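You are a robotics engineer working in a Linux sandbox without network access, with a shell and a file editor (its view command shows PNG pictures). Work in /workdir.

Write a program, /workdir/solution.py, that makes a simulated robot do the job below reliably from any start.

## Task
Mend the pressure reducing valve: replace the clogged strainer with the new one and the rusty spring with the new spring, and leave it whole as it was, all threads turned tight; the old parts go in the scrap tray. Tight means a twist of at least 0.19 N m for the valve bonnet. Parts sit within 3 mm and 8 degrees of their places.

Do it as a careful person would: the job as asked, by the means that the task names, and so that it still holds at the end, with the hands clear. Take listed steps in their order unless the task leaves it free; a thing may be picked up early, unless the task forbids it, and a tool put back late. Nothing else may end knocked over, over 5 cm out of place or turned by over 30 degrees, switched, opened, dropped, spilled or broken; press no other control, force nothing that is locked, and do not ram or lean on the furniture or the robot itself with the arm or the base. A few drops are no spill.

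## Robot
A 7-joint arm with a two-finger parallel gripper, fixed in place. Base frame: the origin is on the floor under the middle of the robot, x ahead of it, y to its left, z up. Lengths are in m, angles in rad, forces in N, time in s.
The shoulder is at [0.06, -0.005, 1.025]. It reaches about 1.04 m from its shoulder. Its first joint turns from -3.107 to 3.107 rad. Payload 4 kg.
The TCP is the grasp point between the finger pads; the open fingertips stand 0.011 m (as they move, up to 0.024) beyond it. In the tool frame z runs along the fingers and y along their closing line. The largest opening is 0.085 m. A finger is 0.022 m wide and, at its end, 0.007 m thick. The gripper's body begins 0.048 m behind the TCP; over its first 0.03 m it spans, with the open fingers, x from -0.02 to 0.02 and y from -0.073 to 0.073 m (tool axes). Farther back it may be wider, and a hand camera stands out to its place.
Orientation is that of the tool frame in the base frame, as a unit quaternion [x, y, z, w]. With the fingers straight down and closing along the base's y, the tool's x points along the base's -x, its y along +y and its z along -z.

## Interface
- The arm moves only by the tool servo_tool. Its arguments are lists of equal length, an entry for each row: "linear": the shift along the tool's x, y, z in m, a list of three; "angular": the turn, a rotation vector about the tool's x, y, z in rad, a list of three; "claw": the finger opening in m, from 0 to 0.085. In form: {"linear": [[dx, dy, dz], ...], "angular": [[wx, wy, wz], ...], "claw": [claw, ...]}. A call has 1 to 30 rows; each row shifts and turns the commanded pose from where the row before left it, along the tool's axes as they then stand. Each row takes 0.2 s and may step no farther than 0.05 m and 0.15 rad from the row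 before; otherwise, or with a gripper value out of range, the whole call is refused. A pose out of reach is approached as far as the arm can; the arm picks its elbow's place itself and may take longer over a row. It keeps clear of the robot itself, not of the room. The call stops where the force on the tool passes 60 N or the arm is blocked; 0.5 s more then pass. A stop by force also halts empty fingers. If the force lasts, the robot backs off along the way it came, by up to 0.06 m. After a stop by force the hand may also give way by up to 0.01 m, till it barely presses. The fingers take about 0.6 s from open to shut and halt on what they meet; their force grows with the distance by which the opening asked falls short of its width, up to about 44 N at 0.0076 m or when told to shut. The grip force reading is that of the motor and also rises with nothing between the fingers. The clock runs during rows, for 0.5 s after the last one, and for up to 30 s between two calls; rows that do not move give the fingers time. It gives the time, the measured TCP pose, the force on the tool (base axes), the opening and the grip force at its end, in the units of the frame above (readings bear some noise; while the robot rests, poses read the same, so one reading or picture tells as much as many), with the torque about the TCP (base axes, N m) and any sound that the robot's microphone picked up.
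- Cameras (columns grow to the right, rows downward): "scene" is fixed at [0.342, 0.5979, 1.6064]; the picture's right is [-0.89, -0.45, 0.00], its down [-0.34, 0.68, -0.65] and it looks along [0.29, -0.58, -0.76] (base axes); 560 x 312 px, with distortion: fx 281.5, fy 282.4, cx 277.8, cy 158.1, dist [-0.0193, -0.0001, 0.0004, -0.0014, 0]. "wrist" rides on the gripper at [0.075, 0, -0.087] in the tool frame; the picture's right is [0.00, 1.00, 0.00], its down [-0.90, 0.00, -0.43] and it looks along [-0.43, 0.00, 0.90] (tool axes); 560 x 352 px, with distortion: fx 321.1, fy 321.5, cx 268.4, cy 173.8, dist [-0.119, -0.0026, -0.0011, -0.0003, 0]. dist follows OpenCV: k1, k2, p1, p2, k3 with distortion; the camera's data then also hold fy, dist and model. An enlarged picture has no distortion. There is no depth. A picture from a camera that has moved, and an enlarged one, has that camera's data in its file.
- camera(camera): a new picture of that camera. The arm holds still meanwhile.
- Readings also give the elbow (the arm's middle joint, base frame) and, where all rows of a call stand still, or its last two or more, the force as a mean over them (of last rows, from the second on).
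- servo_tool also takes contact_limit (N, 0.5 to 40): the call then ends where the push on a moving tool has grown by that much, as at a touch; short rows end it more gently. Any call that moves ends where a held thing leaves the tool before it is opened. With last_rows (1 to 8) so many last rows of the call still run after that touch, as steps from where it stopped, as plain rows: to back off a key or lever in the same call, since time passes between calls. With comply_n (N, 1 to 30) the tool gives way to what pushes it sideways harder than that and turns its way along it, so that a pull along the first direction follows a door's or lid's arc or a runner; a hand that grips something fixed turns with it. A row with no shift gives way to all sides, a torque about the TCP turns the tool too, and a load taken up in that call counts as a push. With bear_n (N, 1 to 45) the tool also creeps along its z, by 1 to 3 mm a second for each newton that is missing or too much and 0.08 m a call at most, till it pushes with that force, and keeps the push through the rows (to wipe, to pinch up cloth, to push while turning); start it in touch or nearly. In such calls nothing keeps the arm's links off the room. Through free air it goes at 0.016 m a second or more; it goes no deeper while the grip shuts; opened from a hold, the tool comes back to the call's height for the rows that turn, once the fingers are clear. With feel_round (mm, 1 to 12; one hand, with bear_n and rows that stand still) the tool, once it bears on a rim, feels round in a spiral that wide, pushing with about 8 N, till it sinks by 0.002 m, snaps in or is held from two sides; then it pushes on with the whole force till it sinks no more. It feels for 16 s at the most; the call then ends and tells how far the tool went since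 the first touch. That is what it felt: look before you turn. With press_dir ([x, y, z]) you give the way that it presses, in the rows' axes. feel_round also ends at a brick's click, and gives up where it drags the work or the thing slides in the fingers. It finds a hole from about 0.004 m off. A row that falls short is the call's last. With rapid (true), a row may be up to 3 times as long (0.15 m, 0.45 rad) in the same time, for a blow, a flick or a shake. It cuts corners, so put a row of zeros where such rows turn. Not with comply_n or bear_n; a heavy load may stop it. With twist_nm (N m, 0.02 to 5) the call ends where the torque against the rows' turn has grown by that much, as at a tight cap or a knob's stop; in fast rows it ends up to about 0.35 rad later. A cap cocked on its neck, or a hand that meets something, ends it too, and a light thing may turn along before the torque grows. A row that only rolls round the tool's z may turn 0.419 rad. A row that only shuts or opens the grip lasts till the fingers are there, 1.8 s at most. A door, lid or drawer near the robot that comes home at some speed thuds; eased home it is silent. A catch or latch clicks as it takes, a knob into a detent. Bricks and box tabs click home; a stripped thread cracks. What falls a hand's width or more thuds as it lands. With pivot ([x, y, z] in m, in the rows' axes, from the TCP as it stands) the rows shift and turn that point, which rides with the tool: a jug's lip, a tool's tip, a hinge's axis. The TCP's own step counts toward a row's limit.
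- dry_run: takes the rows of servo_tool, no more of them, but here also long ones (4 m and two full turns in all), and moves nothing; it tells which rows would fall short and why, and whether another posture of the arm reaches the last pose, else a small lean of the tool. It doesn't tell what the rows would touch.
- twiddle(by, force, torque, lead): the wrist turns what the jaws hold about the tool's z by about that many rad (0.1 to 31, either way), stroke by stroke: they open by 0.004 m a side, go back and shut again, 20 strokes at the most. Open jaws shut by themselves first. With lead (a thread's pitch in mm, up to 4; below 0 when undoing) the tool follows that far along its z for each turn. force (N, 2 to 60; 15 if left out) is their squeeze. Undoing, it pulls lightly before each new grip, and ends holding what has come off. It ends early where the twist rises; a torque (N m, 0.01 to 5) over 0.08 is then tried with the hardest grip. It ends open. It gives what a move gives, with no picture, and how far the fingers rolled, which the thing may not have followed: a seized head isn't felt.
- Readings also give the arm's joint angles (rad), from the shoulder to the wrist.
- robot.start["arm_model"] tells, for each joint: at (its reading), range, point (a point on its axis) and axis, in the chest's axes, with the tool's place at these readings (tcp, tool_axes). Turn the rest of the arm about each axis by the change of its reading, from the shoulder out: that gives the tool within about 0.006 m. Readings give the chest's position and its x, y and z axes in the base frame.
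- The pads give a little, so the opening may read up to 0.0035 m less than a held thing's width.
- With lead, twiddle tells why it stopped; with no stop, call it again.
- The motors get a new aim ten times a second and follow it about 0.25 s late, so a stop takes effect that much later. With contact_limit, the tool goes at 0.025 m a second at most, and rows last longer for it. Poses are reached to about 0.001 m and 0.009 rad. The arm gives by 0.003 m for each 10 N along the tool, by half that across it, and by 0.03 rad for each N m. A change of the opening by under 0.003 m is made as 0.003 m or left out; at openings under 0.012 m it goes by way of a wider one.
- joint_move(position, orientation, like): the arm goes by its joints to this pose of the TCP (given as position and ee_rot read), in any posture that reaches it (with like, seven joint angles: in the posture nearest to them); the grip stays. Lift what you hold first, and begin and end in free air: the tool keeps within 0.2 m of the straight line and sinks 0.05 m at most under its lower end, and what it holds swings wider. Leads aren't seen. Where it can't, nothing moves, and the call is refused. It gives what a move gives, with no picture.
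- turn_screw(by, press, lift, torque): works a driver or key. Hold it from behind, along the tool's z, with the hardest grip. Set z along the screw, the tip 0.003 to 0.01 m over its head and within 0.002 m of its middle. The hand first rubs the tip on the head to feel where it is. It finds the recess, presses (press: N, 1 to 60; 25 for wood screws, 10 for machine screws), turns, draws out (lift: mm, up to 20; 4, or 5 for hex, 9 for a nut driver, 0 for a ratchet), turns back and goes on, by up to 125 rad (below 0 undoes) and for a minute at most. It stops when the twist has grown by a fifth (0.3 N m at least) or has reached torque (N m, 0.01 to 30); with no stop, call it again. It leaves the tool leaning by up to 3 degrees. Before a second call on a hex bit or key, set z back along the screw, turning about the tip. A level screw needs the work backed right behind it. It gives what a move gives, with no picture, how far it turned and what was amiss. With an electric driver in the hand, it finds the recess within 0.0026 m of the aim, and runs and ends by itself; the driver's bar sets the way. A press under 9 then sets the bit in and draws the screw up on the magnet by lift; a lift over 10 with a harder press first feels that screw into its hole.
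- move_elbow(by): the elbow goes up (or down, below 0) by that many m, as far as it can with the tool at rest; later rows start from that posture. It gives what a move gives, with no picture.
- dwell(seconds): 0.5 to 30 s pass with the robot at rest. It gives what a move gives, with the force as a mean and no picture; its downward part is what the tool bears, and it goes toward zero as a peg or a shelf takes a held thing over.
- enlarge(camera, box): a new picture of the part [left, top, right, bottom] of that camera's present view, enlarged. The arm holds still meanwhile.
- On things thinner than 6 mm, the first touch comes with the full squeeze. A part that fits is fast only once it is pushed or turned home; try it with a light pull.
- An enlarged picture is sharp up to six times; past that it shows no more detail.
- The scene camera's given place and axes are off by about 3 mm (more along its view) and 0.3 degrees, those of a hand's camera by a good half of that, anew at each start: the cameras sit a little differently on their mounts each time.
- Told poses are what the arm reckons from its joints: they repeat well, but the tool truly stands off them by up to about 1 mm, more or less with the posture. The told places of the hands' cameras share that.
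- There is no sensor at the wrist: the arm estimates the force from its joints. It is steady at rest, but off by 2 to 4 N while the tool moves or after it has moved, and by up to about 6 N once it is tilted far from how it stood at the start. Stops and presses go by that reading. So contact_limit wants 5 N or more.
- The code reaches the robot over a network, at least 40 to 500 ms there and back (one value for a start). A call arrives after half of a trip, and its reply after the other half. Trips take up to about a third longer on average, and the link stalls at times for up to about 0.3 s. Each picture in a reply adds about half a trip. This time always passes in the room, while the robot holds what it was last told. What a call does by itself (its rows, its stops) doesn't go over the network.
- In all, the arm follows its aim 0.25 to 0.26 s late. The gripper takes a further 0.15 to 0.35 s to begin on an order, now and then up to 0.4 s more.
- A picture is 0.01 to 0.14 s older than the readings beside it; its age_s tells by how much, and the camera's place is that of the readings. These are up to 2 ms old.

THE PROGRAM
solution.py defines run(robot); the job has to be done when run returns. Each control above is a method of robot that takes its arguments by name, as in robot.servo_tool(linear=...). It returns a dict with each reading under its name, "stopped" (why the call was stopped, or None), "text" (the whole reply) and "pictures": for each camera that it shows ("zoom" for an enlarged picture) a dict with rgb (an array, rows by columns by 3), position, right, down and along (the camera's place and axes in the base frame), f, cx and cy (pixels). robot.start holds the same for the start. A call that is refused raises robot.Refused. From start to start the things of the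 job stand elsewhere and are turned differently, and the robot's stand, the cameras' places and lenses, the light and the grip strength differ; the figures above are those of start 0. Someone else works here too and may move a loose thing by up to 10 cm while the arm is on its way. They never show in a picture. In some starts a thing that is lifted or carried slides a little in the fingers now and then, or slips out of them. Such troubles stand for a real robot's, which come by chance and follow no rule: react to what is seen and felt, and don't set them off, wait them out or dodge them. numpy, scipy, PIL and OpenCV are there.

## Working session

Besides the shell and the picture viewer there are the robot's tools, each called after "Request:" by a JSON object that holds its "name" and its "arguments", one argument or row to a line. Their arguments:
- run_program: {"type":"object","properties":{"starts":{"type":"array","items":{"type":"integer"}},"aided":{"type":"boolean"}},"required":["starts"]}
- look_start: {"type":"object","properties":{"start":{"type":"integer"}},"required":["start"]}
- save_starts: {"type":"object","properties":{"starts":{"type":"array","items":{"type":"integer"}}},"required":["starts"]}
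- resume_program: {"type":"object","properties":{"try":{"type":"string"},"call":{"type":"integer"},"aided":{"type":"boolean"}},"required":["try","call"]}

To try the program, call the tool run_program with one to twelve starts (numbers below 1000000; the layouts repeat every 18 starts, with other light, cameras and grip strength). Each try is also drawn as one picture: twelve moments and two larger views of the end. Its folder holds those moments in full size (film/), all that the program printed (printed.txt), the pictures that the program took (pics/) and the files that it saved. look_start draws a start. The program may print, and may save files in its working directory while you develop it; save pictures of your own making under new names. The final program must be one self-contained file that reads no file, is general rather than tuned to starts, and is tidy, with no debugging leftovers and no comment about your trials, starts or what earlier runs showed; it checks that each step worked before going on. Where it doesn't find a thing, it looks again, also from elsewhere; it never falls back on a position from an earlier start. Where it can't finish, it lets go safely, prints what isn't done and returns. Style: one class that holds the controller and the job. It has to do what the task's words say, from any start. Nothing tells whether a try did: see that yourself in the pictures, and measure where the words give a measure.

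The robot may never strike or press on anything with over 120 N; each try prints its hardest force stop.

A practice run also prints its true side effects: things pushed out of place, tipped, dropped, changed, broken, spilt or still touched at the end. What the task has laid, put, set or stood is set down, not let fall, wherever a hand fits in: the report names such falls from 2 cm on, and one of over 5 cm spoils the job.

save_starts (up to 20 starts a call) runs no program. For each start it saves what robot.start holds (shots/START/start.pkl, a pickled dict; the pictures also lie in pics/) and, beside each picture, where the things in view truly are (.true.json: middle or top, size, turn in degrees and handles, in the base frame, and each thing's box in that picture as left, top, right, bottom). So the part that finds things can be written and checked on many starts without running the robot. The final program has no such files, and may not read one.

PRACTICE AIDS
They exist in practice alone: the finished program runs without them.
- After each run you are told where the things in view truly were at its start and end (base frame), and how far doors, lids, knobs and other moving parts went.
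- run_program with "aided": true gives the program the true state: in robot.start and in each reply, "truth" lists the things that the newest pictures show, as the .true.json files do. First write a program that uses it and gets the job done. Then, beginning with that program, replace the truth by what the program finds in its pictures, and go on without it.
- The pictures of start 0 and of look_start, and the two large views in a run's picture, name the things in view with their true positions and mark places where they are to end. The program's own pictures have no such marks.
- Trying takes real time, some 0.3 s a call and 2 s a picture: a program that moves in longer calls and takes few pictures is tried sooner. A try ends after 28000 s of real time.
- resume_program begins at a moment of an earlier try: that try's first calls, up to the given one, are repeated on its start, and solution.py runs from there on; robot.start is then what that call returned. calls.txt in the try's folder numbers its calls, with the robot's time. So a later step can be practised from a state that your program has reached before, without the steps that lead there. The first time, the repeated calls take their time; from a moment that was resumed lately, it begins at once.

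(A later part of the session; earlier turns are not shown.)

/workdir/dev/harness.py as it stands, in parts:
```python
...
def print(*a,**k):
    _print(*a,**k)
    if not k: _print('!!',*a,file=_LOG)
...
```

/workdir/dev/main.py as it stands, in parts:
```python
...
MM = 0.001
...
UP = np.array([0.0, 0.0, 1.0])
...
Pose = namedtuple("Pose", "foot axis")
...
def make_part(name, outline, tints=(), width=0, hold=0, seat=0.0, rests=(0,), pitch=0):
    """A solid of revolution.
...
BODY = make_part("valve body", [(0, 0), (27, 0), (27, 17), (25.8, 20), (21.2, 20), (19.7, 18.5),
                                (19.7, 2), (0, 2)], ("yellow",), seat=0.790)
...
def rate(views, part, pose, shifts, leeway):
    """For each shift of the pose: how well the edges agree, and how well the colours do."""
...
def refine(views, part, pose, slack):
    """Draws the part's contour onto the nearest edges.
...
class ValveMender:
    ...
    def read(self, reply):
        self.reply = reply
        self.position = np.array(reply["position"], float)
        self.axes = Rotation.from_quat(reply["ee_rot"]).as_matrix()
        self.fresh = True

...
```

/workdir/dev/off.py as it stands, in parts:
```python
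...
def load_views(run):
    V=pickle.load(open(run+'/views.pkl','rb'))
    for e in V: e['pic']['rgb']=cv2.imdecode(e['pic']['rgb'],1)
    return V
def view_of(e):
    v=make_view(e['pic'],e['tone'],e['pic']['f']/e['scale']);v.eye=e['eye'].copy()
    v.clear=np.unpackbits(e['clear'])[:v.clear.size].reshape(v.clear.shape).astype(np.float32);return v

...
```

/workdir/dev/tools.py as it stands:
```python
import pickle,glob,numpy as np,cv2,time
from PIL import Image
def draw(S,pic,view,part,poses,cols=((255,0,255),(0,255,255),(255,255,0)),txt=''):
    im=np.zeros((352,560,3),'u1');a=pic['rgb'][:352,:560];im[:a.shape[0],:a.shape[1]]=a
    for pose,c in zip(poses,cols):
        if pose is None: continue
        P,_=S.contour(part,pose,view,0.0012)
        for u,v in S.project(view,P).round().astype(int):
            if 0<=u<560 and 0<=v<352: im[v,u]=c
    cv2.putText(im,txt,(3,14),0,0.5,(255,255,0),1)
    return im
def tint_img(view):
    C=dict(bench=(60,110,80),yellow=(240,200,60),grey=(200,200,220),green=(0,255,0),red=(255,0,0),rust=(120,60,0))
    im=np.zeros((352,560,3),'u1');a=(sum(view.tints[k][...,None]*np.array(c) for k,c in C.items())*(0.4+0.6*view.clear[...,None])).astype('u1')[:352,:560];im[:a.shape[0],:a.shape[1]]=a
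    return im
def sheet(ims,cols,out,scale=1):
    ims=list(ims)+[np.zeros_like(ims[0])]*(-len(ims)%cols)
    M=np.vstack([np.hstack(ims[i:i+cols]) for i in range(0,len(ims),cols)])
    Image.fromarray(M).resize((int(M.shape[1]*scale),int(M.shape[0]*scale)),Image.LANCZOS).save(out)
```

View /workdir/dev/a.png

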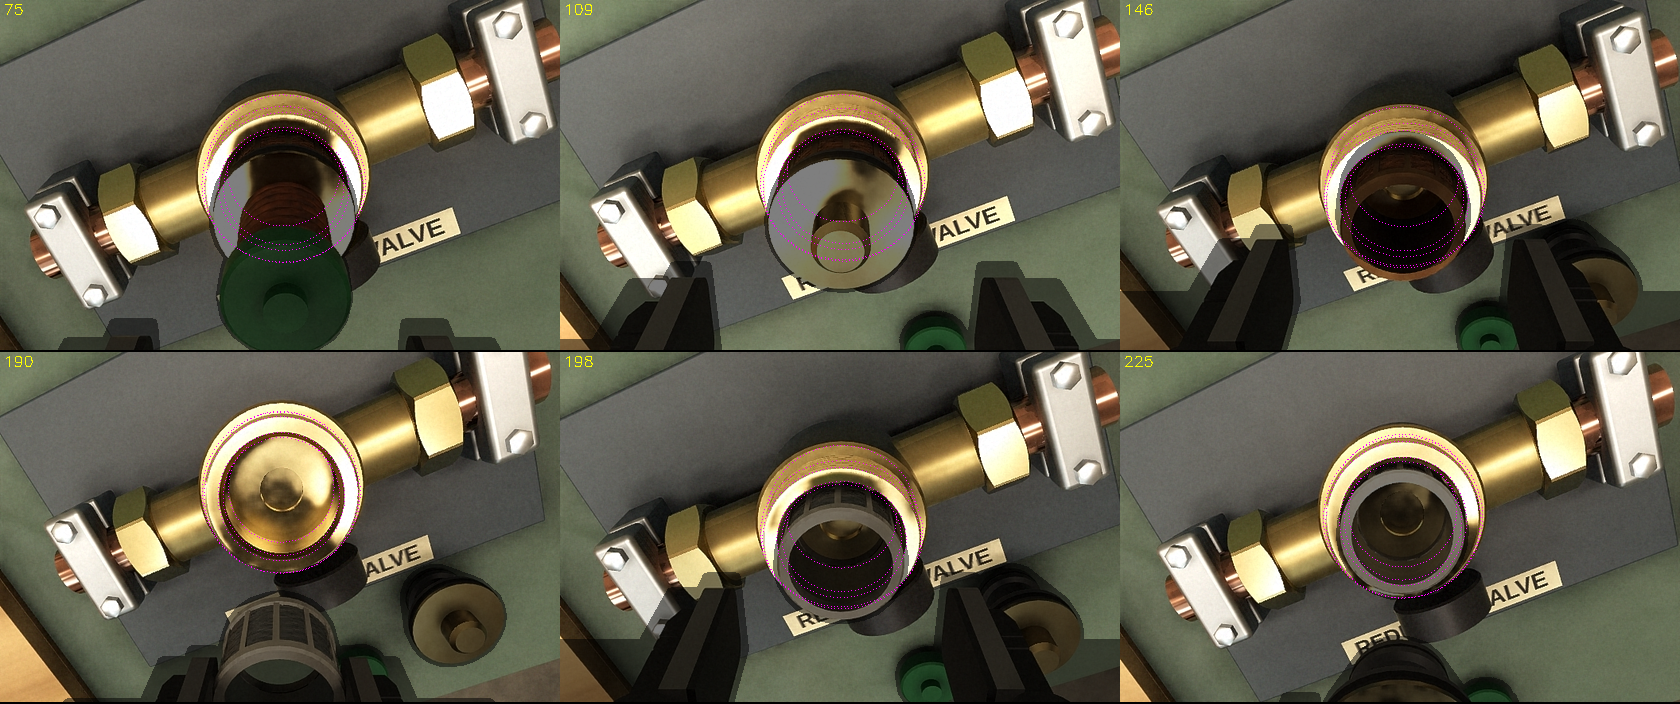

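```bash
cd /workdir/dev; cat > t7.py <<'EOF'
from off import *
import re
RIM=make_part("rim",[(0,0),(27,0),(27,17),(25.8,20),(0,20)],("yellow",),seat=0.790)
for st,xy in ((7,(.665,-.26)),(4,(.565,-.16)),(3,(.615,-.11))):
    run='../runs/026_start%d'%st;V={e['n']:e for e in load_views(run)}
    N=[int(m) for m in re.findall(r'#(\d+) watch: valve body',open(run+'/log.txt').read())]
    for n in N[:13]:
        e=V[n];v=view_of(e);out='%d #%d'%(st,n)
        for part in (BODY,RIM):
            R=[]
            for d in ((2,0),(-2,0),(0,2)):
                p=refine([v],part,Pose(np.array([*(xy+np.array(d)*MM),.79]),UP),(9,9,.1,.1,.1,.1));R.append((p.foot[:2]-xy)/MM)
            out+='  %s sd %.1f e %.2f'%(np.mean(R,0).round(1),np.std(R,0).max(),rate([v],part,p,np.zeros((1,3)),.6*MM)[0][0])
        print(out)
EOF
python t7.py
```

```text
7 #75  [1.  0.5] sd 1.4 e 0.60  [-0.2  1.3] sd 2.1 e 0.83
7 #92  [1.1 0.3] sd 1.5 e 0.56  [-0.2  1.3] sd 2.1 e 0.82
7 #109  [1.  0.4] sd 1.2 e 0.54  [-0.6  1.4] sd 1.6 e 0.76
7 #146  [-0.9  1.5] sd 1.4 e 0.55  [-1.3  1.7] sd 1.2 e 0.84
7 #164  [0.  0.7] sd 0.5 e 0.62  [-0.9  1.3] sd 1.2 e 0.87
7 #190  [-0.1  0.4] sd 0.2 e 0.91  [0.2 0.2] sd 1.1 e 0.94
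7 #198  [0.3 0.6] sd 0.7 e 0.58  [-0.9  1.1] sd 1.0 e 0.84
7 #225  [0.  0.7] sd 1.0 e 0.73  [0.1 0.7] sd 1.4 e 0.92
7 #234  [1.  0.5] sd 2.0 e 0.44  [-0.3  1.1] sd 1.4 e 0.80
7 #246  [0.9 0.5] sd 2.5 e 0.46  [0.1 0.5] sd 2.3 e 0.88
7 #255  [1.4 0.3] sd 2.3 e 0.43  [0.5 0.7] sd 1.2 e 0.76
7 #267  [ 2.1 -0.1] sd 1.8 e 0.47  [ 1.4 -0. ] sd 1.4 e 0.85
7 #276  [1.3 0.5] sd 2.2 e 0.47  [0.5 0.9] sd 1.2 e 0.82
4 #75  [ 0.7 -0.1] sd 2.0 e 0.47  [-0.4 -0.1] sd 1.5 e 0.70
4 #92  [ 0.7 -0.1] sd 2.0 e 0.41  [-0.4 -0.2] sd 1.5 e 0.66
4 #109  [0.6 0. ] sd 1.9 e 0.37  [-0.5  0. ] sd 1.4 e 0.60
4 #147  [-0.2 -0.5] sd 1.2 e 0.55  [-0.7 -0.5] sd 0.9 e 0.84
4 #165  [-0.2 -0.6] sd 1.1 e 0.56  [-0.9 -0.4] sd 1.1 e 0.79
4 #211  [ 0.7 -1.1] sd 0.2 e 0.88  [ 0.3 -0.8] sd 0.3 e 0.88
4 #227  [ 0.5 -0.4] sd 1.7 e 0.52  [-0.9 -0.5] sd 1.1 e 0.78
3 #75  [0.9 0.7] sd 1.4 e 0.60  [-0.3  1. ] sd 2.5 e 0.88
3 #92  [1.  0.4] sd 1.5 e 0.60  [-0.3  1.1] sd 2.6 e 0.79
3 #109  [0.8 0.2] sd 1.2 e 0.55  [-0.5  0.8] sd 2.2 e 0.73
3 #126  [0.5 0.3] sd 1.0 e 0.64  [-1.2  0.7] sd 1.6 e 0.72
3 #152  [-0.6  0.5] sd 0.4 e 0.90  [-0.3  0.5] sd 1.2 e 0.92
3 #160  [0.6 0.5] sd 1.1 e 0.62  [-0.7  0.7] sd 1.0 e 0.75
3 #172  [0.2 0.6] sd 1.7 e 0.69  [-0.   0.4] sd 1.1 e 0.92
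3 #181  [0.8 0.4] sd 1.7 e 0.45  [-0.   0.6] sd 1.9 e 0.72
```

```bash
cd /workdir/dev; sed -n '/install new strainer/,/new strainer does not sit/p' ../runs/026_start4/log.txt | cut -c1-170; cat > t7.py <<'EOF'
from off import *
V={e['n']:e for e in load_views('../runs/026_start4')}
print(list(V))
EOF
python t7.py
```

```text
#180 t397 install new strainer
  #181 plan_grasp: turn -8 lean -32 depth 12.8 open 56
  #184 watch: new strainer 0.72 at [428.7, 84.1, 758.8] tilt 90 err [1.7, -0.9, -0.2] truetilt 90
  #186 watch: new strainer 0.69 at [428.5, 84.5, 758.8] tilt 90 err [1.5, -0.5, -0.2] truetilt 90
  #189 see_in_hand: 0.30 [-8.2, 15.8] 58 | 0.39 [-8.1, 13.2] 58 | 0.51 [-10.1, 15.9] 68 true ([-9.9, 16.2], 90) gap 37.2
  #190 plan_spot: [516.0, 470.0] turn 0 lean 58
  #193 see_in_hand: 0.81 [-8.1, 13.2] 58 | 0.81 [-8.8, 14.2] 58 | 0.81 [-8.8, 14.2] 59 true ([-8.5, 15.8], 122) gap 37.2
  #193 check_hold: at [502.2, 456.7, 804.2] tilt 58 err [0.2, -0.3, 0.2] truetilt 122
  #193 plan_spot: [516.0, 470.0] turn 0 lean 58
    #196 servo_tool stop: row 5: the force on the tool chang F [-0.2, 0.1, 3.8] M [-0.39, 0.35, -0.08] z 0.7733 ('foot est 740.9', [0.74, 0.774]) 
  let_go at [516.9, 470.9, 757.9] tilt 0 err [0.9, 0.9, 0.9] truetilt 180 F [-0.2, 0.1, 3.8]
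  #200 watch: new strainer 0.74 at [514.9, 469.0, 757.0] tilt 0 err [-1.1, -1.0, 0.0] truetilt 180
#200 t430 install new strainer
  #200 plan_grasp: turn 0 lean -0 depth 6.0 open 56
  #203 watch: new strainer 0.75 at [514.9, 469.1, 757.0] tilt 0 err [-1.1, -0.9, 0.0] truetilt 180
  #205 watch: new strainer 0.73 at [514.6, 469.3, 757.0] tilt 0 err [-1.4, -0.7, 0.0] truetilt 180
  #208 see_in_hand: 0.68 [-0.5, 27.2] -0 | 0.73 [0.5, 26.5] -0 | 0.73 [0.4, 26.6] 0 true ([0.9, 27.2], 180) gap 37.2
  #211 watch: valve body 0.74 [565.6, -161.4, 790.0]
  #213 see_in_hand: 0.53 [0.5, 26.5] -0 | 0.53 [0.9, 26.2] -0 | 0.50 [-12.8, 31.7] 39 true ([0.7, 27.5], 180) gap 37.2
  #213 check_hold: at [565.2, -161.5, 839.3] tilt 0 err [-0.8, -0.5, 0.3] truetilt 180
    #215 servo_tool stop: row 3: the force on the tool chang F [-1.5, 0.5, 3.5] M [-0.17, -0.26, -0.11] z 0.854 ('foot est 809.9', [0.81, 0.844]) 
  #217 see_in_hand: 0.52 [0.5, 26.5] -0 | 0.53 [0.9, 26.2] -0 | 0.51 [-15.9, 35.8] 38 true ([0.4, 27.2], 180) gap 37.2
  #217 check_hold: at [566.4, -161.7, 837.0] tilt 0 err [-0.6, -0.7, 0.0] truetilt 180
    #219 servo_tool stop: row 3: the force on the tool chang F [-1.7, 0.3, 2.6] M [-0.13, -0.17, -0.05] z 0.8538 ('foot est 809.7', [0.81, 0.844]) 
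  #221 see_in_hand: 0.53 [0.5, 26.5] -0 | 0.53 [0.9, 26.2] -0 | 0.49 [-12.3, 32.9] 43 true ([-0.1, 27.6], 180) gap 37.2
  #221 check_hold: at [566.9, -162.0, 837.4] tilt 0 err [-0.1, -1.0, 0.4] truetilt 180
  let_go at [564.2, -160.2, 809.0] tilt 0 err [-0.8, -0.2, -0.0] truetilt 180 F [0.0, 0.3, 7.1]
  #227 watch: valve body 0.43 [569.3, -161.2, 790.0]
  #228 watch: new strainer 0.69 at [564.9, -161.6, 809.0] tilt 0 err [-0.1, -1.6, 0.0] truetilt 180
!! 467 s: the new strainer does not sit in the valve
[3, 5, 7, 9, 12, 14, 16, 18, 20, 22, 24, 26, 28, 62, 65, 66, 73, 75, 76, 79, 82, 83, 90, 92, 93, 96, 99, 100, 107, 109, 110, 114, 116, 118, 120, 123, 125, 128, 129, 131, 134, 137, 138, 145, 147, 148, 152, 154, 156, 158, 161, 163, 165, 166, 169, 172, 173, 180, 183, 184, 186, 189, 192, 193, 200, 202, 203, 205, 208, 211, 213, 217, 221, 227, 228, 232, 234, 236, 238, 241, 243, 245, 247, 249, 251, 253, 255, 257, 259, 261, 262, 264, 265, 267, 274, 276, 278, 280, 283, 284, 286, 293, 295, 297, 299, 302, 303, 305, 312, 314, 316, 318, 321, 322, 324, 331, 333, 335, 337, 340, 341, 343, 350, 352, 354, 356, 359, 360, 362]
```

```bash
cd /workdir/dev; cat > t7.py <<'EOF'
from off import *
V={e['n']:e for e in load_views('../runs/026_start4')}
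W={e['n']:e for e in load_views('../runs/026_start7')}
ims=[draw(S,V[n]['pic'],None,None,[],txt=str(n)) for n in (184,186,189,193,205,228)]
sheet(ims,3,'a.png')
EOF
python t7.py
```

```text
(no output)
```

View /workdir/dev/a.png

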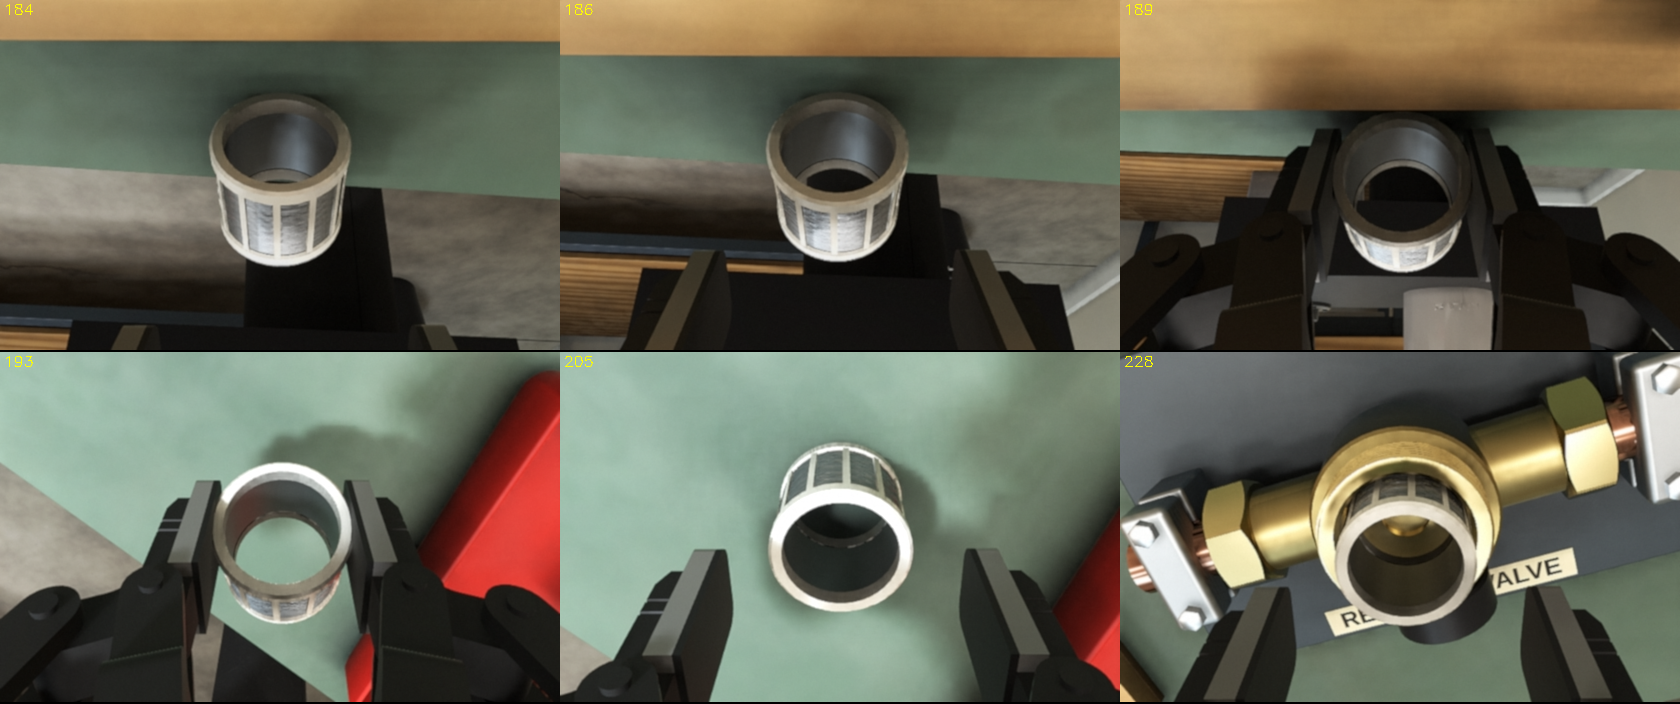

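```bash
cd /workdir/dev; grep -E "watch: new strainer" ../runs/026_start7/log.txt ../runs/026_start3/log.txt | cut -c1-100; cat > t7.py <<'EOF'
from off import *
import re
V={e['n']:e for e in load_views('../runs/026_start4')}
W={e['n']:e for e in load_views('../runs/026_start7')}
n7=[int(m) for m in re.findall(r'#(\d+) watch: new strainer',open('../runs/026_start7/log.txt').read())]
def crop(e): return cv2.resize(e['pic']['rgb'][70:290,170:390],(560,560),interpolation=cv2.INTER_CUBIC)
ims=[crop(V[203]),crop(W[n7[0]]),crop(V[24 if 0 else 20]),crop(V[205]),crop(W[n7[1]]),crop(V[22])]
sheet(ims,3,'a.png')
EOF
python t7.py
```

```text
../runs/026_start7/log.txt:  #182 watch: new strainer 0.66 at [632.8, -13.5, 774.0] tilt 0 err [-0.2
../runs/026_start7/log.txt:  #184 watch: new strainer 0.59 at [632.7, -13.8, 774.0] tilt 0 err [-0.3
../runs/026_start7/log.txt:  #199 watch: new strainer 0.77 at [664.7, -259.2, 809.0] tilt 0 err [-0.
../runs/026_start7/log.txt:  #226 watch: new strainer 0.93 at [665.0, -259.1, 809.0] tilt 0 err [-0.
../runs/026_start3/log.txt:  #144 watch: new strainer 0.67 at [507.1, 126.0, 774.0] tilt 0 err [-0.9
../runs/026_start3/log.txt:  #146 watch: new strainer 0.59 at [507.0, 126.1, 774.0] tilt 0 err [-1.0
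../runs/026_start3/log.txt:  #161 watch: new strainer 0.72 at [614.1, -109.5, 809.0] tilt 0 err [-0.
../runs/026_start3/log.txt:  #173 watch: new strainer 0.92 at [613.7, -109.6, 809.0] tilt 0 err [-1.
```

View /workdir/dev/a.png

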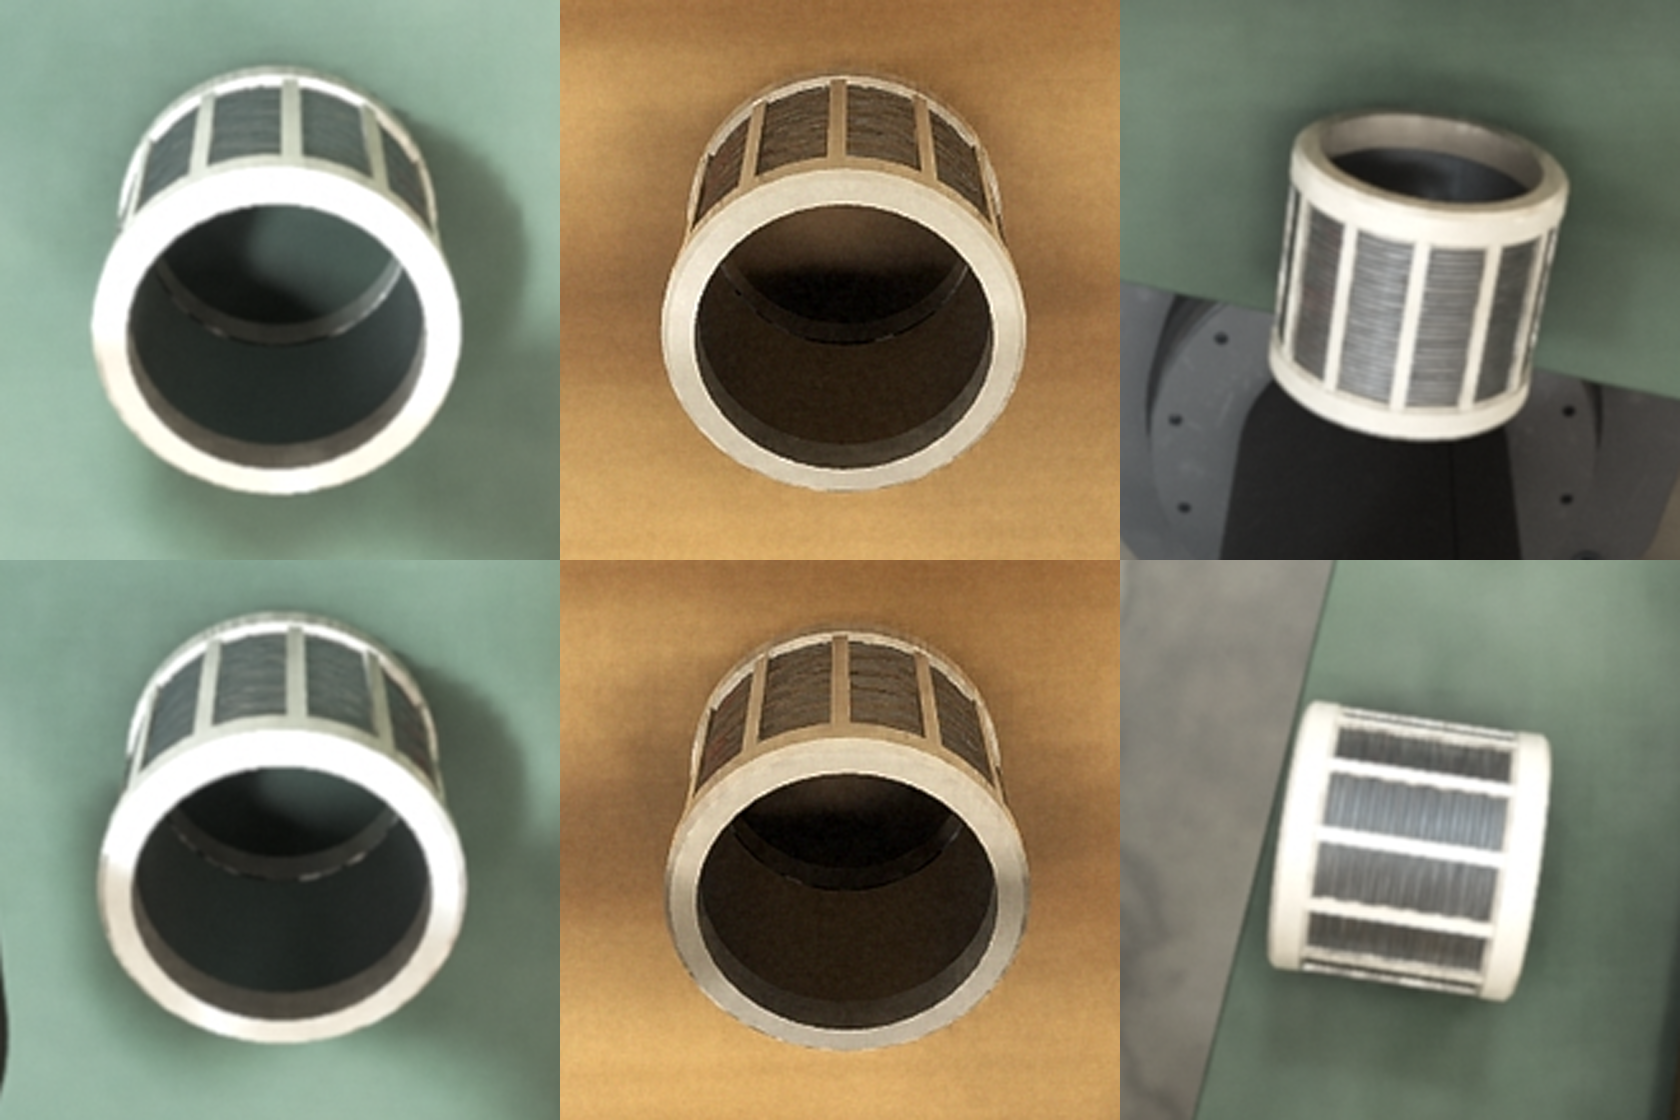

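```bash
cd /workdir/dev; wc -l main.py harness.py; sed -n 1,420p main.py
```

```text
 1420 main.py
  101 harness.py
 1521 total
"""Mends the pressure reducing valve: new strainer, new spring, bonnet tight, old parts in the tray.

Every part is a solid of revolution. Its pose is found by fitting its outline to the edges in the
hand camera's pictures. A height map of the bench tells where the hand may grip, travel and set down.
"""
from collections import Counter, namedtuple
from functools import cache
from itertools import product
from types import SimpleNamespace

import cv2
import numpy as np
from scipy.spatial.transform import Rotation

MM = 0.001
DEG = np.pi / 180
UP = np.array([0.0, 0.0, 1.0])

# Heights of the workplace's surfaces, and footprints of the things on it.
BENCH, STAND, BOARD, TRAY_FLOOR, TRAY_RIM = 0.740, 0.748, 0.757, 0.744, 0.770
STAND_SIZE, BOARD_SIZE, TRAY_SIZE = (0.14, 0.22), (0.17, 0.24), (0.15, 0.19)

# Colours as (log red/green, log blue/green, log brightness) less the bench's: means and spreads.
TINTS = {
    "bench": [((0.0, 0.0, -0.2), (0.035, 0.04, 0.6))],
    "yellow": [((0.26, -0.15, 0.25), (0.06, 0.07, 0.3)), ((0.1, -0.1, 0.45), (0.06, 0.07, 0.15)),
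               ((0.28, -0.4, -0.4), (0.09, 0.13, 0.6))],
    "grey": [((0.12, 0.15, -0.5), (0.05, 0.06, 1.2)), ((0.16, 0.05, 0.1), (0.05, 0.06, 0.6))],
    "green": [((-0.25, -0.15, 0.0), (0.08, 0.08, 0.6)), ((-0.6, -0.38, -0.7), (0.2, 0.14, 0.9))],
    "red": [((0.85, 0.13, 0.0), (0.25, 0.08, 0.5))],
    "rust": [((0.68, -0.3, -0.8), (0.15, 0.12, 0.7)), ((0.6, -0.08, -2.2), (0.12, 0.1, 0.4))],
}

Pose = namedtuple("Pose", "foot axis")
Part = namedtuple("Part", "name corners height radius tints width hold seat rests pitch")


def make_part(name, outline, tints=(), width=0, hold=0, seat=0.0, rests=(0,), pitch=0):
    """A solid of revolution.

    outline: (radius, height) corners in mm, anticlockwise; width, hold: how wide it is where the
    fingers take it and how far up that is, in mm; seat: the height of its foot in the valve;
    rests: the tilts in degrees at which it lies still on a flat surface.
    """
    radii, heights = zip(*outline)
    return Part(name, tuple(outline), (max(heights) + min(heights)) * MM, max(radii) * MM, tints, width * MM,
                hold * MM, seat, tuple(rest * DEG for rest in rests), pitch * MM)


SIEVE = [(15.6, 0), (18.8, 0), (18.8, 4), (18.8, 30), (18.8, 34), (15.6, 34)]
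COIL = [(9, 2.5), (12.4, 2.5), (12.4, 37.5), (9, 37.5)]
OLD_STRAINER = make_part("clogged strainer", SIEVE, ("rust",), 38, 27, 0.792, (0, 90))
NEW_STRAINER = make_part("new strainer", SIEVE, ("grey",), 38, 27, 0.792, (0, 90))
OLD_SPRING = make_part("rusty spring", COIL, ("rust",), 26, 25, 0.835, (0, 90), 5.5)
NEW_SPRING = make_part("new spring", COIL, ("shiny",), 26, 25, 0.835, (0, 90), 5.5)
CARTRIDGE = make_part(
    "valve cartridge",
    [(0, 0), (12.5, 0), (14.7, 3), (14.7, 11.5), (12.3, 12.3), (12.3, 22.5), (14.7, 23), (14.7, 31),
     (20.4, 31), (20.4, 38), (20.4, 40), (7.9, 40), (7.9, 51.5), (6.2, 54), (0, 54)],
    ("grey", "yellow"), 41, 36, 0.795, (0, 78, 135, 180))
PLATE = make_part(
    "spring plate",
    [(0, 0), (6.2, 0), (7.9, 2.3), (7.9, 9), (14.5, 9), (14.5, 17.8), (5, 18), (5, 23), (0, 23)],
    ("green",), 29, 14, 0.866, (0, 47, 90, 150, 180))
BONNET = make_part(
    "valve bonnet",
    [(25, 0), (29, 0), (29, 13), (26, 14), (26, 41), (21, 51), (21, 95), (18, 98), (13.3, 98),
     (13.3, 107), (12, 109), (0, 109), (0, 92), (17, 92), (17, 48), (25, 38)],
    ("grey", "green"), 43, 64, 0.798, (0, 96, 112, 180))
BODY = make_part("valve body", [(0, 0), (27, 0), (27, 17), (25.8, 20), (21.2, 20), (19.7, 18.5),
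                                (19.7, 2), (0, 2)], ("yellow",), seat=0.790)


def outline_of(part):
    return np.array(part.corners) * MM


@cache
def section_of(part):
    """The part's cut as a picture, four pixels to the millimetre and a little thinner than it is."""
    section = np.zeros((480, 140), np.uint8)
    cv2.fillPoly(section, [np.round(np.array(part.corners) * 4 + (4, 8)).astype(np.int32)], 1)
    section = cv2.erode(section, np.ones((5, 5), np.uint8))
    section[:, 4:7] = section[:, 7:8]
    return section.astype(np.float32)


def unit(v):
    return v / np.linalg.norm(v, axis=-1, keepdims=True)


def heading(angle):
    return np.array([np.cos(angle), np.sin(angle), 0.0])


def wrap(angle):
    return (angle + np.pi) % (2 * np.pi) - np.pi


def tilt_of(pose):
    return np.arccos(np.clip(pose.axis[2], -1, 1))


def along(pose, height):
    return pose.foot + pose.axis * height


def middle(part, pose):
    return along(pose, part.height / 2)


def frame(axis):
    """Columns: two directions across the axis, and the axis."""
    side = unit(np.cross(axis, (0.4, 0.6, 0.7)))
    return np.column_stack([side, np.cross(axis, side), axis])


def revolve(r, h, angle):
    return np.stack(np.broadcast_arrays(r * np.cos(angle), r * np.sin(angle), h), -1).reshape(-1, 3)


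def circle(r, spacing):
    return np.linspace(0, 2 * np.pi, max(8, int(2 * np.pi * r / spacing)), endpoint=False)


def stretches(part, spacing):
    """For each stretch of the outline: its direction, and (radius, height) points along it."""
    for a, b in zip(outline_of(part), np.roll(outline_of(part), -1, 0)):
        if max(a[0], b[0]) > 0:
            count = max(1, round(np.linalg.norm(b - a) / spacing))
            yield unit(b - a), a + (b - a) * (np.arange(count)[:, None] + 0.5) / count


def skin(part, pose, spacing):
    """Points all over a part's surface."""
    rings = [*outline_of(part), *(rh for _, run in stretches(part, spacing) for rh in run)]
    points = np.vstack([revolve(r, h, circle(r, spacing)) for r, h in rings])
    return pose.foot + points @ frame(pose.axis).T


def in_sight(part, points, eye):
    """Which points the part itself leaves visible; points and eye are in the part's axes."""
    steps = np.linspace(0.2, 1, 28) ** 2 * np.hypot(part.height, 2 * part.radius) - 1.5 * MM
    rays = points[:, None] + unit(eye - points)[:, None] * steps[:, None]
    cells = np.stack([np.hypot(rays[..., 0], rays[..., 1]), rays[..., 2]], -1) * 4 / MM + (4, 8)
    return lookup(section_of(part), cells).max(1) < 0.5


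def outline_curves(part, eye, spacing):
    """The rims of a solid, and its silhouettes for an eye given in its own axes."""
    away, bearing = np.hypot(eye[0], eye[1]) + 1e-9, np.arctan2(eye[1], eye[0])
    for r, h in filter(first, outline_of(part)):
        angle = circle(r, spacing)
        yield revolve(r, h, angle), revolve(1, 0, angle + np.pi / 2)
    for (dr, dh), run in stretches(part, spacing / 2):
        if dh > 0.5:
            cosine = (run[:, 0] + dr / dh * (eye[2] - run[:, 1])) / away
            r, h = run[np.abs(cosine) < 1].T
            for sign in (-1, 1):
                angle = bearing + sign * np.arccos(cosine[np.abs(cosine) < 1])
                yield revolve(r, h, angle), revolve(dr, dh, angle)


def coil_curves(part, spacing):
    """The two edges of a spring's wire."""
    turns = np.arange(0.1, part.height / part.pitch - 0.1, spacing / (2 * np.pi * part.radius))
    for angle in (2 * np.pi * turns, 2 * np.pi * turns + np.pi):
        yield (revolve(part.radius, turns * part.pitch, angle),
               revolve(1, part.pitch / (2 * np.pi * part.radius), angle + np.pi / 2))


def contour(part, pose, view, spacing, coils=False):
    """Points and tangents of the edges that show from the eye; from the side, a spring shows as coils."""
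    axes = frame(pose.axis)
    eye = (view.eye - pose.foot) @ axes
    coils = coils and part.pitch and np.hypot(eye[0], eye[1]) > 1.4 * abs(eye[2] - part.height / 2)
    curves = coil_curves(part, spacing) if coils else outline_curves(part, eye, spacing)
    points, tangents = map(np.vstack, zip(*curves))
    seen = in_sight(part, points, eye) & (np.abs(np.sum(tangents * unit(eye - points), 1)) < 0.9)
    seen &= points[:, 2] >= view.sunk
    if coils:
        seen &= np.sum(points[:, :2] * (eye - points)[:, :2], 1) > 0
    return pose.foot + points[seen] @ axes.T, tangents[seen] @ axes.T


def face(part, pose, view):
    """Points spread over the surface that shows from the eye."""
    axes = frame(pose.axis)
    spacing = part.radius / 3
    eye = (view.eye - pose.foot) @ axes
    points = []
    for (dr, dh), run in stretches(part, spacing):
        for r, h in run:
            angle = circle(r, spacing)
            ring = revolve(r, h, angle)
            points.append(ring[np.sum(unit(eye - ring) * revolve(dh, -dr, angle), 1) > 0.45])
    points = np.vstack(points)
    return pose.foot + points[in_sight(part, points, eye) & (points[:, 2] >= view.sunk)] @ axes.T


def resting(part, xy, ground, tilt, bearing):
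    """The pose of a part that rests on level ground with its middle over xy."""
    axis = heading(bearing) * np.sin(tilt) + UP * np.cos(tilt)
    low = np.min(outline_of(part) @ (-np.sin(tilt), np.cos(tilt)))
    foot = np.array([*xy[:2], 0.0]) - axis * part.height / 2
    foot[2] = ground - (low if tilt else 0)
    return Pose(foot, axis)


def lookup(image, uv):
    """Reads an image at pixel positions; 0 outside it."""
    count = uv.size // 2
    flat = np.zeros((count // 256 + 1, 256, 2), np.float32)
    flat.reshape(-1, 2)[:count] = uv.reshape(-1, 2)
    values = cv2.remap(image, flat, None, cv2.INTER_LINEAR).reshape(-1, *image.shape[2:])
    return values[:count].reshape(uv.shape[:-1] + image.shape[2:])


def project(view, points):
    local = (points - view.eye) @ view.axes.T
    return local[..., :2] / np.maximum(local[..., 2:], 0.01) * view.focal + view.centre


def normals_in(view, points, tangents):
    step = unit(project(view, points + tangents * 1e-4) - project(view, points) + 1e-12)
    return np.stack([-step[:, 1], step[:, 0]], -1)


def chroma(rgb):
    logs = np.log(cv2.GaussianBlur(rgb.astype(np.float32), (0, 0), 1.2) + 6)
    return np.stack([logs[..., 0] - logs[..., 1], logs[..., 2] - logs[..., 1], logs.mean(2)], -1)


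def bench_tone(rgb):
    """The bench's colour: that of the widest greenish area in a picture."""
    tones = chroma(rgb).reshape(-1, 3)
    tones = tones[tones[:, 2] > 4]
    greenish = tones[:, 0] + tones[:, 1] / 2
    return np.median(tones[greenish < np.percentile(greenish, 10) + 0.05], 0)


def disc(radius):
    return cv2.getStructuringElement(cv2.MORPH_ELLIPSE, (2 * round(radius) + 1,) * 2)


def make_view(picture, tone, distance):
    """A picture's camera, its edges (as a structure tensor) and the share of each tint.

    clear marks the pixels that nothing known hides; sunk is how much of a part's foot is hidden.
    """
    rgb, scale = picture["rgb"], picture["f"] / distance
    logs = np.log(cv2.GaussianBlur(rgb.astype(np.float32), (0, 0), 1.0) + 25)
    light = logs.mean(2)
    layers = light[..., None] + 5 * cv2.GaussianBlur(logs - light[..., None], (0, 0), 1.0)
    gx, gy = cv2.Sobel(layers, -1, 1, 0, scale=1 / 8), cv2.Sobel(layers, -1, 0, 1, scale=1 / 8)
    tensor = np.stack([(gx * gx).mean(2), (gx * gy).mean(2), (gy * gy).mean(2)], -1)
    tones = chroma(rgb) - tone
    odds = {name: sum((1 + np.sum(((tones - mean) / spread) ** 2, 2) / 6) ** -5 for mean, spread in modes)
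            for name, modes in TINTS.items()}
    odds["bench"] *= rgb[..., 0] < 235
    total = sum(odds.values())
    tints = {name: (value / total).astype(np.float32) for name, value in odds.items()}
    ridges = cv2.morphologyEx(light, cv2.MORPH_TOPHAT, disc(7 * MM * scale)) ** 2
    tints["shiny"] = cv2.morphologyEx(tints["grey"] * ridges / (ridges + 0.15 ** 2), cv2.MORPH_CLOSE,
                                      disc(3 * MM * scale))
    return SimpleNamespace(
        eye=np.array(picture["position"], float),
        axes=np.array([picture["right"], picture["down"], picture["along"]], float),
        focal=np.array([picture["f"], picture.get("fy", picture["f"])]),
        centre=np.array([picture["cx"], picture["cy"]]), scale=scale, tensor=tensor, spread={}, sunk=0.0,
        tints={name: cv2.GaussianBlur(share, (0, 0), MM * scale) for name, share in tints.items()},
        clear=np.ones(rgb.shape[:2], np.float32))


def blot_out(view, points):
    """Marks as hidden what some convex thing covers in a view."""
    if np.all((points - view.eye) @ view.axes[2] < 0.02):
        return
    hull = cv2.convexHull(np.clip(project(view, points), -9000, 9000).round().astype(np.int32))
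    cv2.fillConvexPoly(view.clear, hull, 0)
    cv2.polylines(view.clear, [hull], True, 0, max(3, round(3 * MM * view.scale)))


def edginess(tensor, normal):
    """From 0 to 1, how clearly an edge with that normal shows; and how steep it is."""
    total = tensor[..., 0] + tensor[..., 2]
    across = (tensor[..., 0] * normal[..., 0] ** 2 + tensor[..., 2] * normal[..., 1] ** 2
              + 2 * tensor[..., 1] * normal[..., 0] * normal[..., 1])
    return np.maximum(5 * across - 4 * total, 0) / (total + 0.025 ** 2), np.sqrt(total)


def spread_edges(view, pixels):
    """Edginess for twelve directions, each spread over some pixels."""
    if pixels not in view.spread:
        smooth = cv2.GaussianBlur(view.tensor, (0, 0), 0.5 + pixels / 4)
        layers = [edginess(smooth, heading(k * np.pi / 12))[0].astype(np.float32) for k in range(12)]
        view.spread[pixels] = [cv2.dilate(layer, disc(pixels)) for layer in layers]
    return view.spread[pixels]


def rate(views, part, pose, shifts, leeway):
    """For each shift of the pose: how well the edges agree, and how well the colours do."""
    edges, colours, shown = (np.zeros(len(shifts)) for _ in range(3))
    for view in views:
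        points, tangents = contour(part, pose, view, part.radius / 4, coils=True)
        normals = normals_in(view, points, tangents)
        bins = np.round(np.arctan2(normals[:, 1], normals[:, 0]) * 12 / np.pi).astype(int) % 12
        uv = project(view, points + shifts[:, None])
        clear = lookup(view.clear, uv)
        layers = spread_edges(view, round(leeway * view.scale))
        for k in np.unique(bins):
            match = lookup(layers[k], uv[:, bins == k]) - 0.4 * lookup(layers[(k + 6) % 12], uv[:, bins == k])
            edges += np.sum(match * clear[:, bins == k], 1) / len(points)
        uv = project(view, face(part, pose, view) + shifts[:, None])
        colours += sum(lookup(view.tints[tint], uv) for tint in part.tints).mean(1) * clear.mean(1)
        shown += clear.mean(1)
    shown = np.maximum(shown, 0.7)
    return edges / shown, colours / shown


def merit(edges, colours):
    return edges * (0.1 + 0.9 * colours ** 0.7)


def refine(views, part, pose, slack):
    """Draws the part's contour onto the nearest edges.

    slack: how far the pose may shift along the axes (mm) and turn about them (degrees).
    """
    prior = np.diag((np.array(slack) * np.repeat([MM, DEG], 3)) ** -2.0)
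    moved = np.zeros(6)
    for reach in np.array([2, 1.4, 1, 0.7, 0.5, 0.4, 0.4]) * MM:
        centre = middle(part, pose)
        normal, pull = prior.copy(), -prior @ moved
        for view in views:
            points, tangents = contour(part, pose, view, part.radius / 8)
            normals, uv = normals_in(view, points, tangents), project(view, points)
            scale = view.focal[0] / ((points - view.eye) @ view.axes[2])
            offsets = np.linspace(-2.5, 2.5, 21) * np.maximum(reach, 1 / scale[:, None])
            probes = uv[:, None] + normals[:, None] * (offsets * scale[:, None])[..., None]
            clarity, steepness = edginess(lookup(view.tensor, probes), normals[:, None])
            clarity *= np.exp(-np.linspace(-2.5, 2.5, 21) ** 2 / 2) * lookup(view.clear, probes)
            votes = clarity * steepness ** 2 + 1e-12
            misses = np.sum(votes * offsets, 1) / votes.sum(1)
            weights = clarity.max(1) * 30 / len(points) / (0.4 * MM + reach / 2) ** 2
            outward = normals @ view.axes[:2]
            outward -= np.sum(normals * (uv - view.centre) / view.focal, 1)[:, None] * view.axes[2]
            rows = np.hstack([outward, np.cross(points - centre, outward)])
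            normal += rows.T @ (rows * weights[:, None])
            pull += rows.T @ (misses * weights)
        step = np.linalg.solve(normal, pull)
        moved += step
        axis = Rotation.from_rotvec(step[3:]).apply(pose.axis)
        pose = Pose(centre + step[:3] - axis * part.height / 2, axis)
    return pose


def grid(span, step, heights=(0,)):
    ticks = np.arange(-round(span / step), round(span / step) + 1) * step
    return np.stack(np.meshgrid(ticks, ticks, heights), -1).reshape(-1, 3)


def likely_shifts(views, part, point, shifts):
    """Those shifts of a point that bring it onto the part's colours in all views."""
    shares = [lookup(cv2.blur(sum(view.tints[tint] for tint in part.tints), (round(2 * part.radius * view.scale),) * 2),
                     project(view, point + shifts)[None])[0] for view in views]
    return shifts[np.argsort(-np.min(shares, 0))[:1500]]


def search(views, part, guesses, shifts, leeway):
    """Each guessed pose under the shift that suits it best, with its merit; the best first."""
    found = []
    for guess in guesses:
        scores = merit(*rate(views, part, guess, shifts, leeway))
        found.append((scores.max(), guess._replace(foot=guess.foot + shifts[scores.argmax()])))
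    return sorted(found, key=first, reverse=True)


def verdict(views, part, pose):
    return merit(*rate(views, part, pose, np.zeros((1, 3)), 0.6 * MM))[0]


def best_fit(views, part, rough, slack):
    """Refines each of some rough finds; the best outcome, with its merit."""
    poses = [refine(views, part, pose, slack) for _, pose in rough]
    return max(((verdict(views, part, pose), pose) for pose in poses), key=first)


def block(x, y, z, spacing=1e3):
    """Points through a box given by its bounds in mm; just its corners unless a spacing is given."""
    ticks = [np.linspace(low, high, int(np.ceil(abs(high - low) / spacing)) + 1) for low, high in (x, y, z)]
    return np.stack(np.meshgrid(*ticks), -1).reshape(-1, 3) * MM


def tip_length(gap):
    """How far the fingertips stand beyond the TCP at an opening."""
    return np.sqrt(0.0571 ** 2 - (gap / 2 - 0.005) ** 2) - 0.0326


def finger_blocks(gap):
    """The fingers and their links as boxes: x, y and z bounds in mm in the tool frame."""
    half, tip = gap / 2 / MM, tip_length(gap) / MM
    boxes = [((-11, 11), (half, half + 7), (-20, tip)), ((-11, 11), (half, half + 14), (-20, tip - 6.5)),
             ((-19, 19), (half + 4, half + 26), (-48, tip - 36)), ((-19, 19), (5, 70), (-80, -46))]
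    return boxes + [(x, (-y[1], -y[0]), z) for x, y, z in boxes]


# The rest of the hand in the tool frame: palm, cable box, camera, wrist module and wrist.
HAND_BLOCKS = [((-37, 37), (-42, 42), (-145, -75)), ((-58, -35), (-20, 20), (-120, -83)),
               ((60, 98), (-15, 15), (-115, -80)), ((30, 77), (-47, 47), (-165, -138)),
               ((-48, 48), (-48, 48), (-330, -145))]

# The valve's stand about the valve's axis, from the bench up: x toward its front, y along its pipes.
STAND_BLOCKS = [((-70, 70), (-110, 110), (0, 8)), ((-20, 20), (-100, 100), (0, 59)),
                ((-27, 27), (70, 90), (0, 62)), ((-27, 27), (-90, -70), (0, 62)),
                ((-30, 30), (-30, 30), (0, 56)), ((30, 56), (-20, 20), (0, 60))]

SHOULDER = np.array([0.06, -0.005, 1.025])
UPPER_ARM, FOREARM, HAND_LENGTH, ARM_SPAN = 0.421, 0.314, 0.31, (0.275, 0.715)
WRIST_BEND, WRIST_TURN = 1.95, 2.7
```

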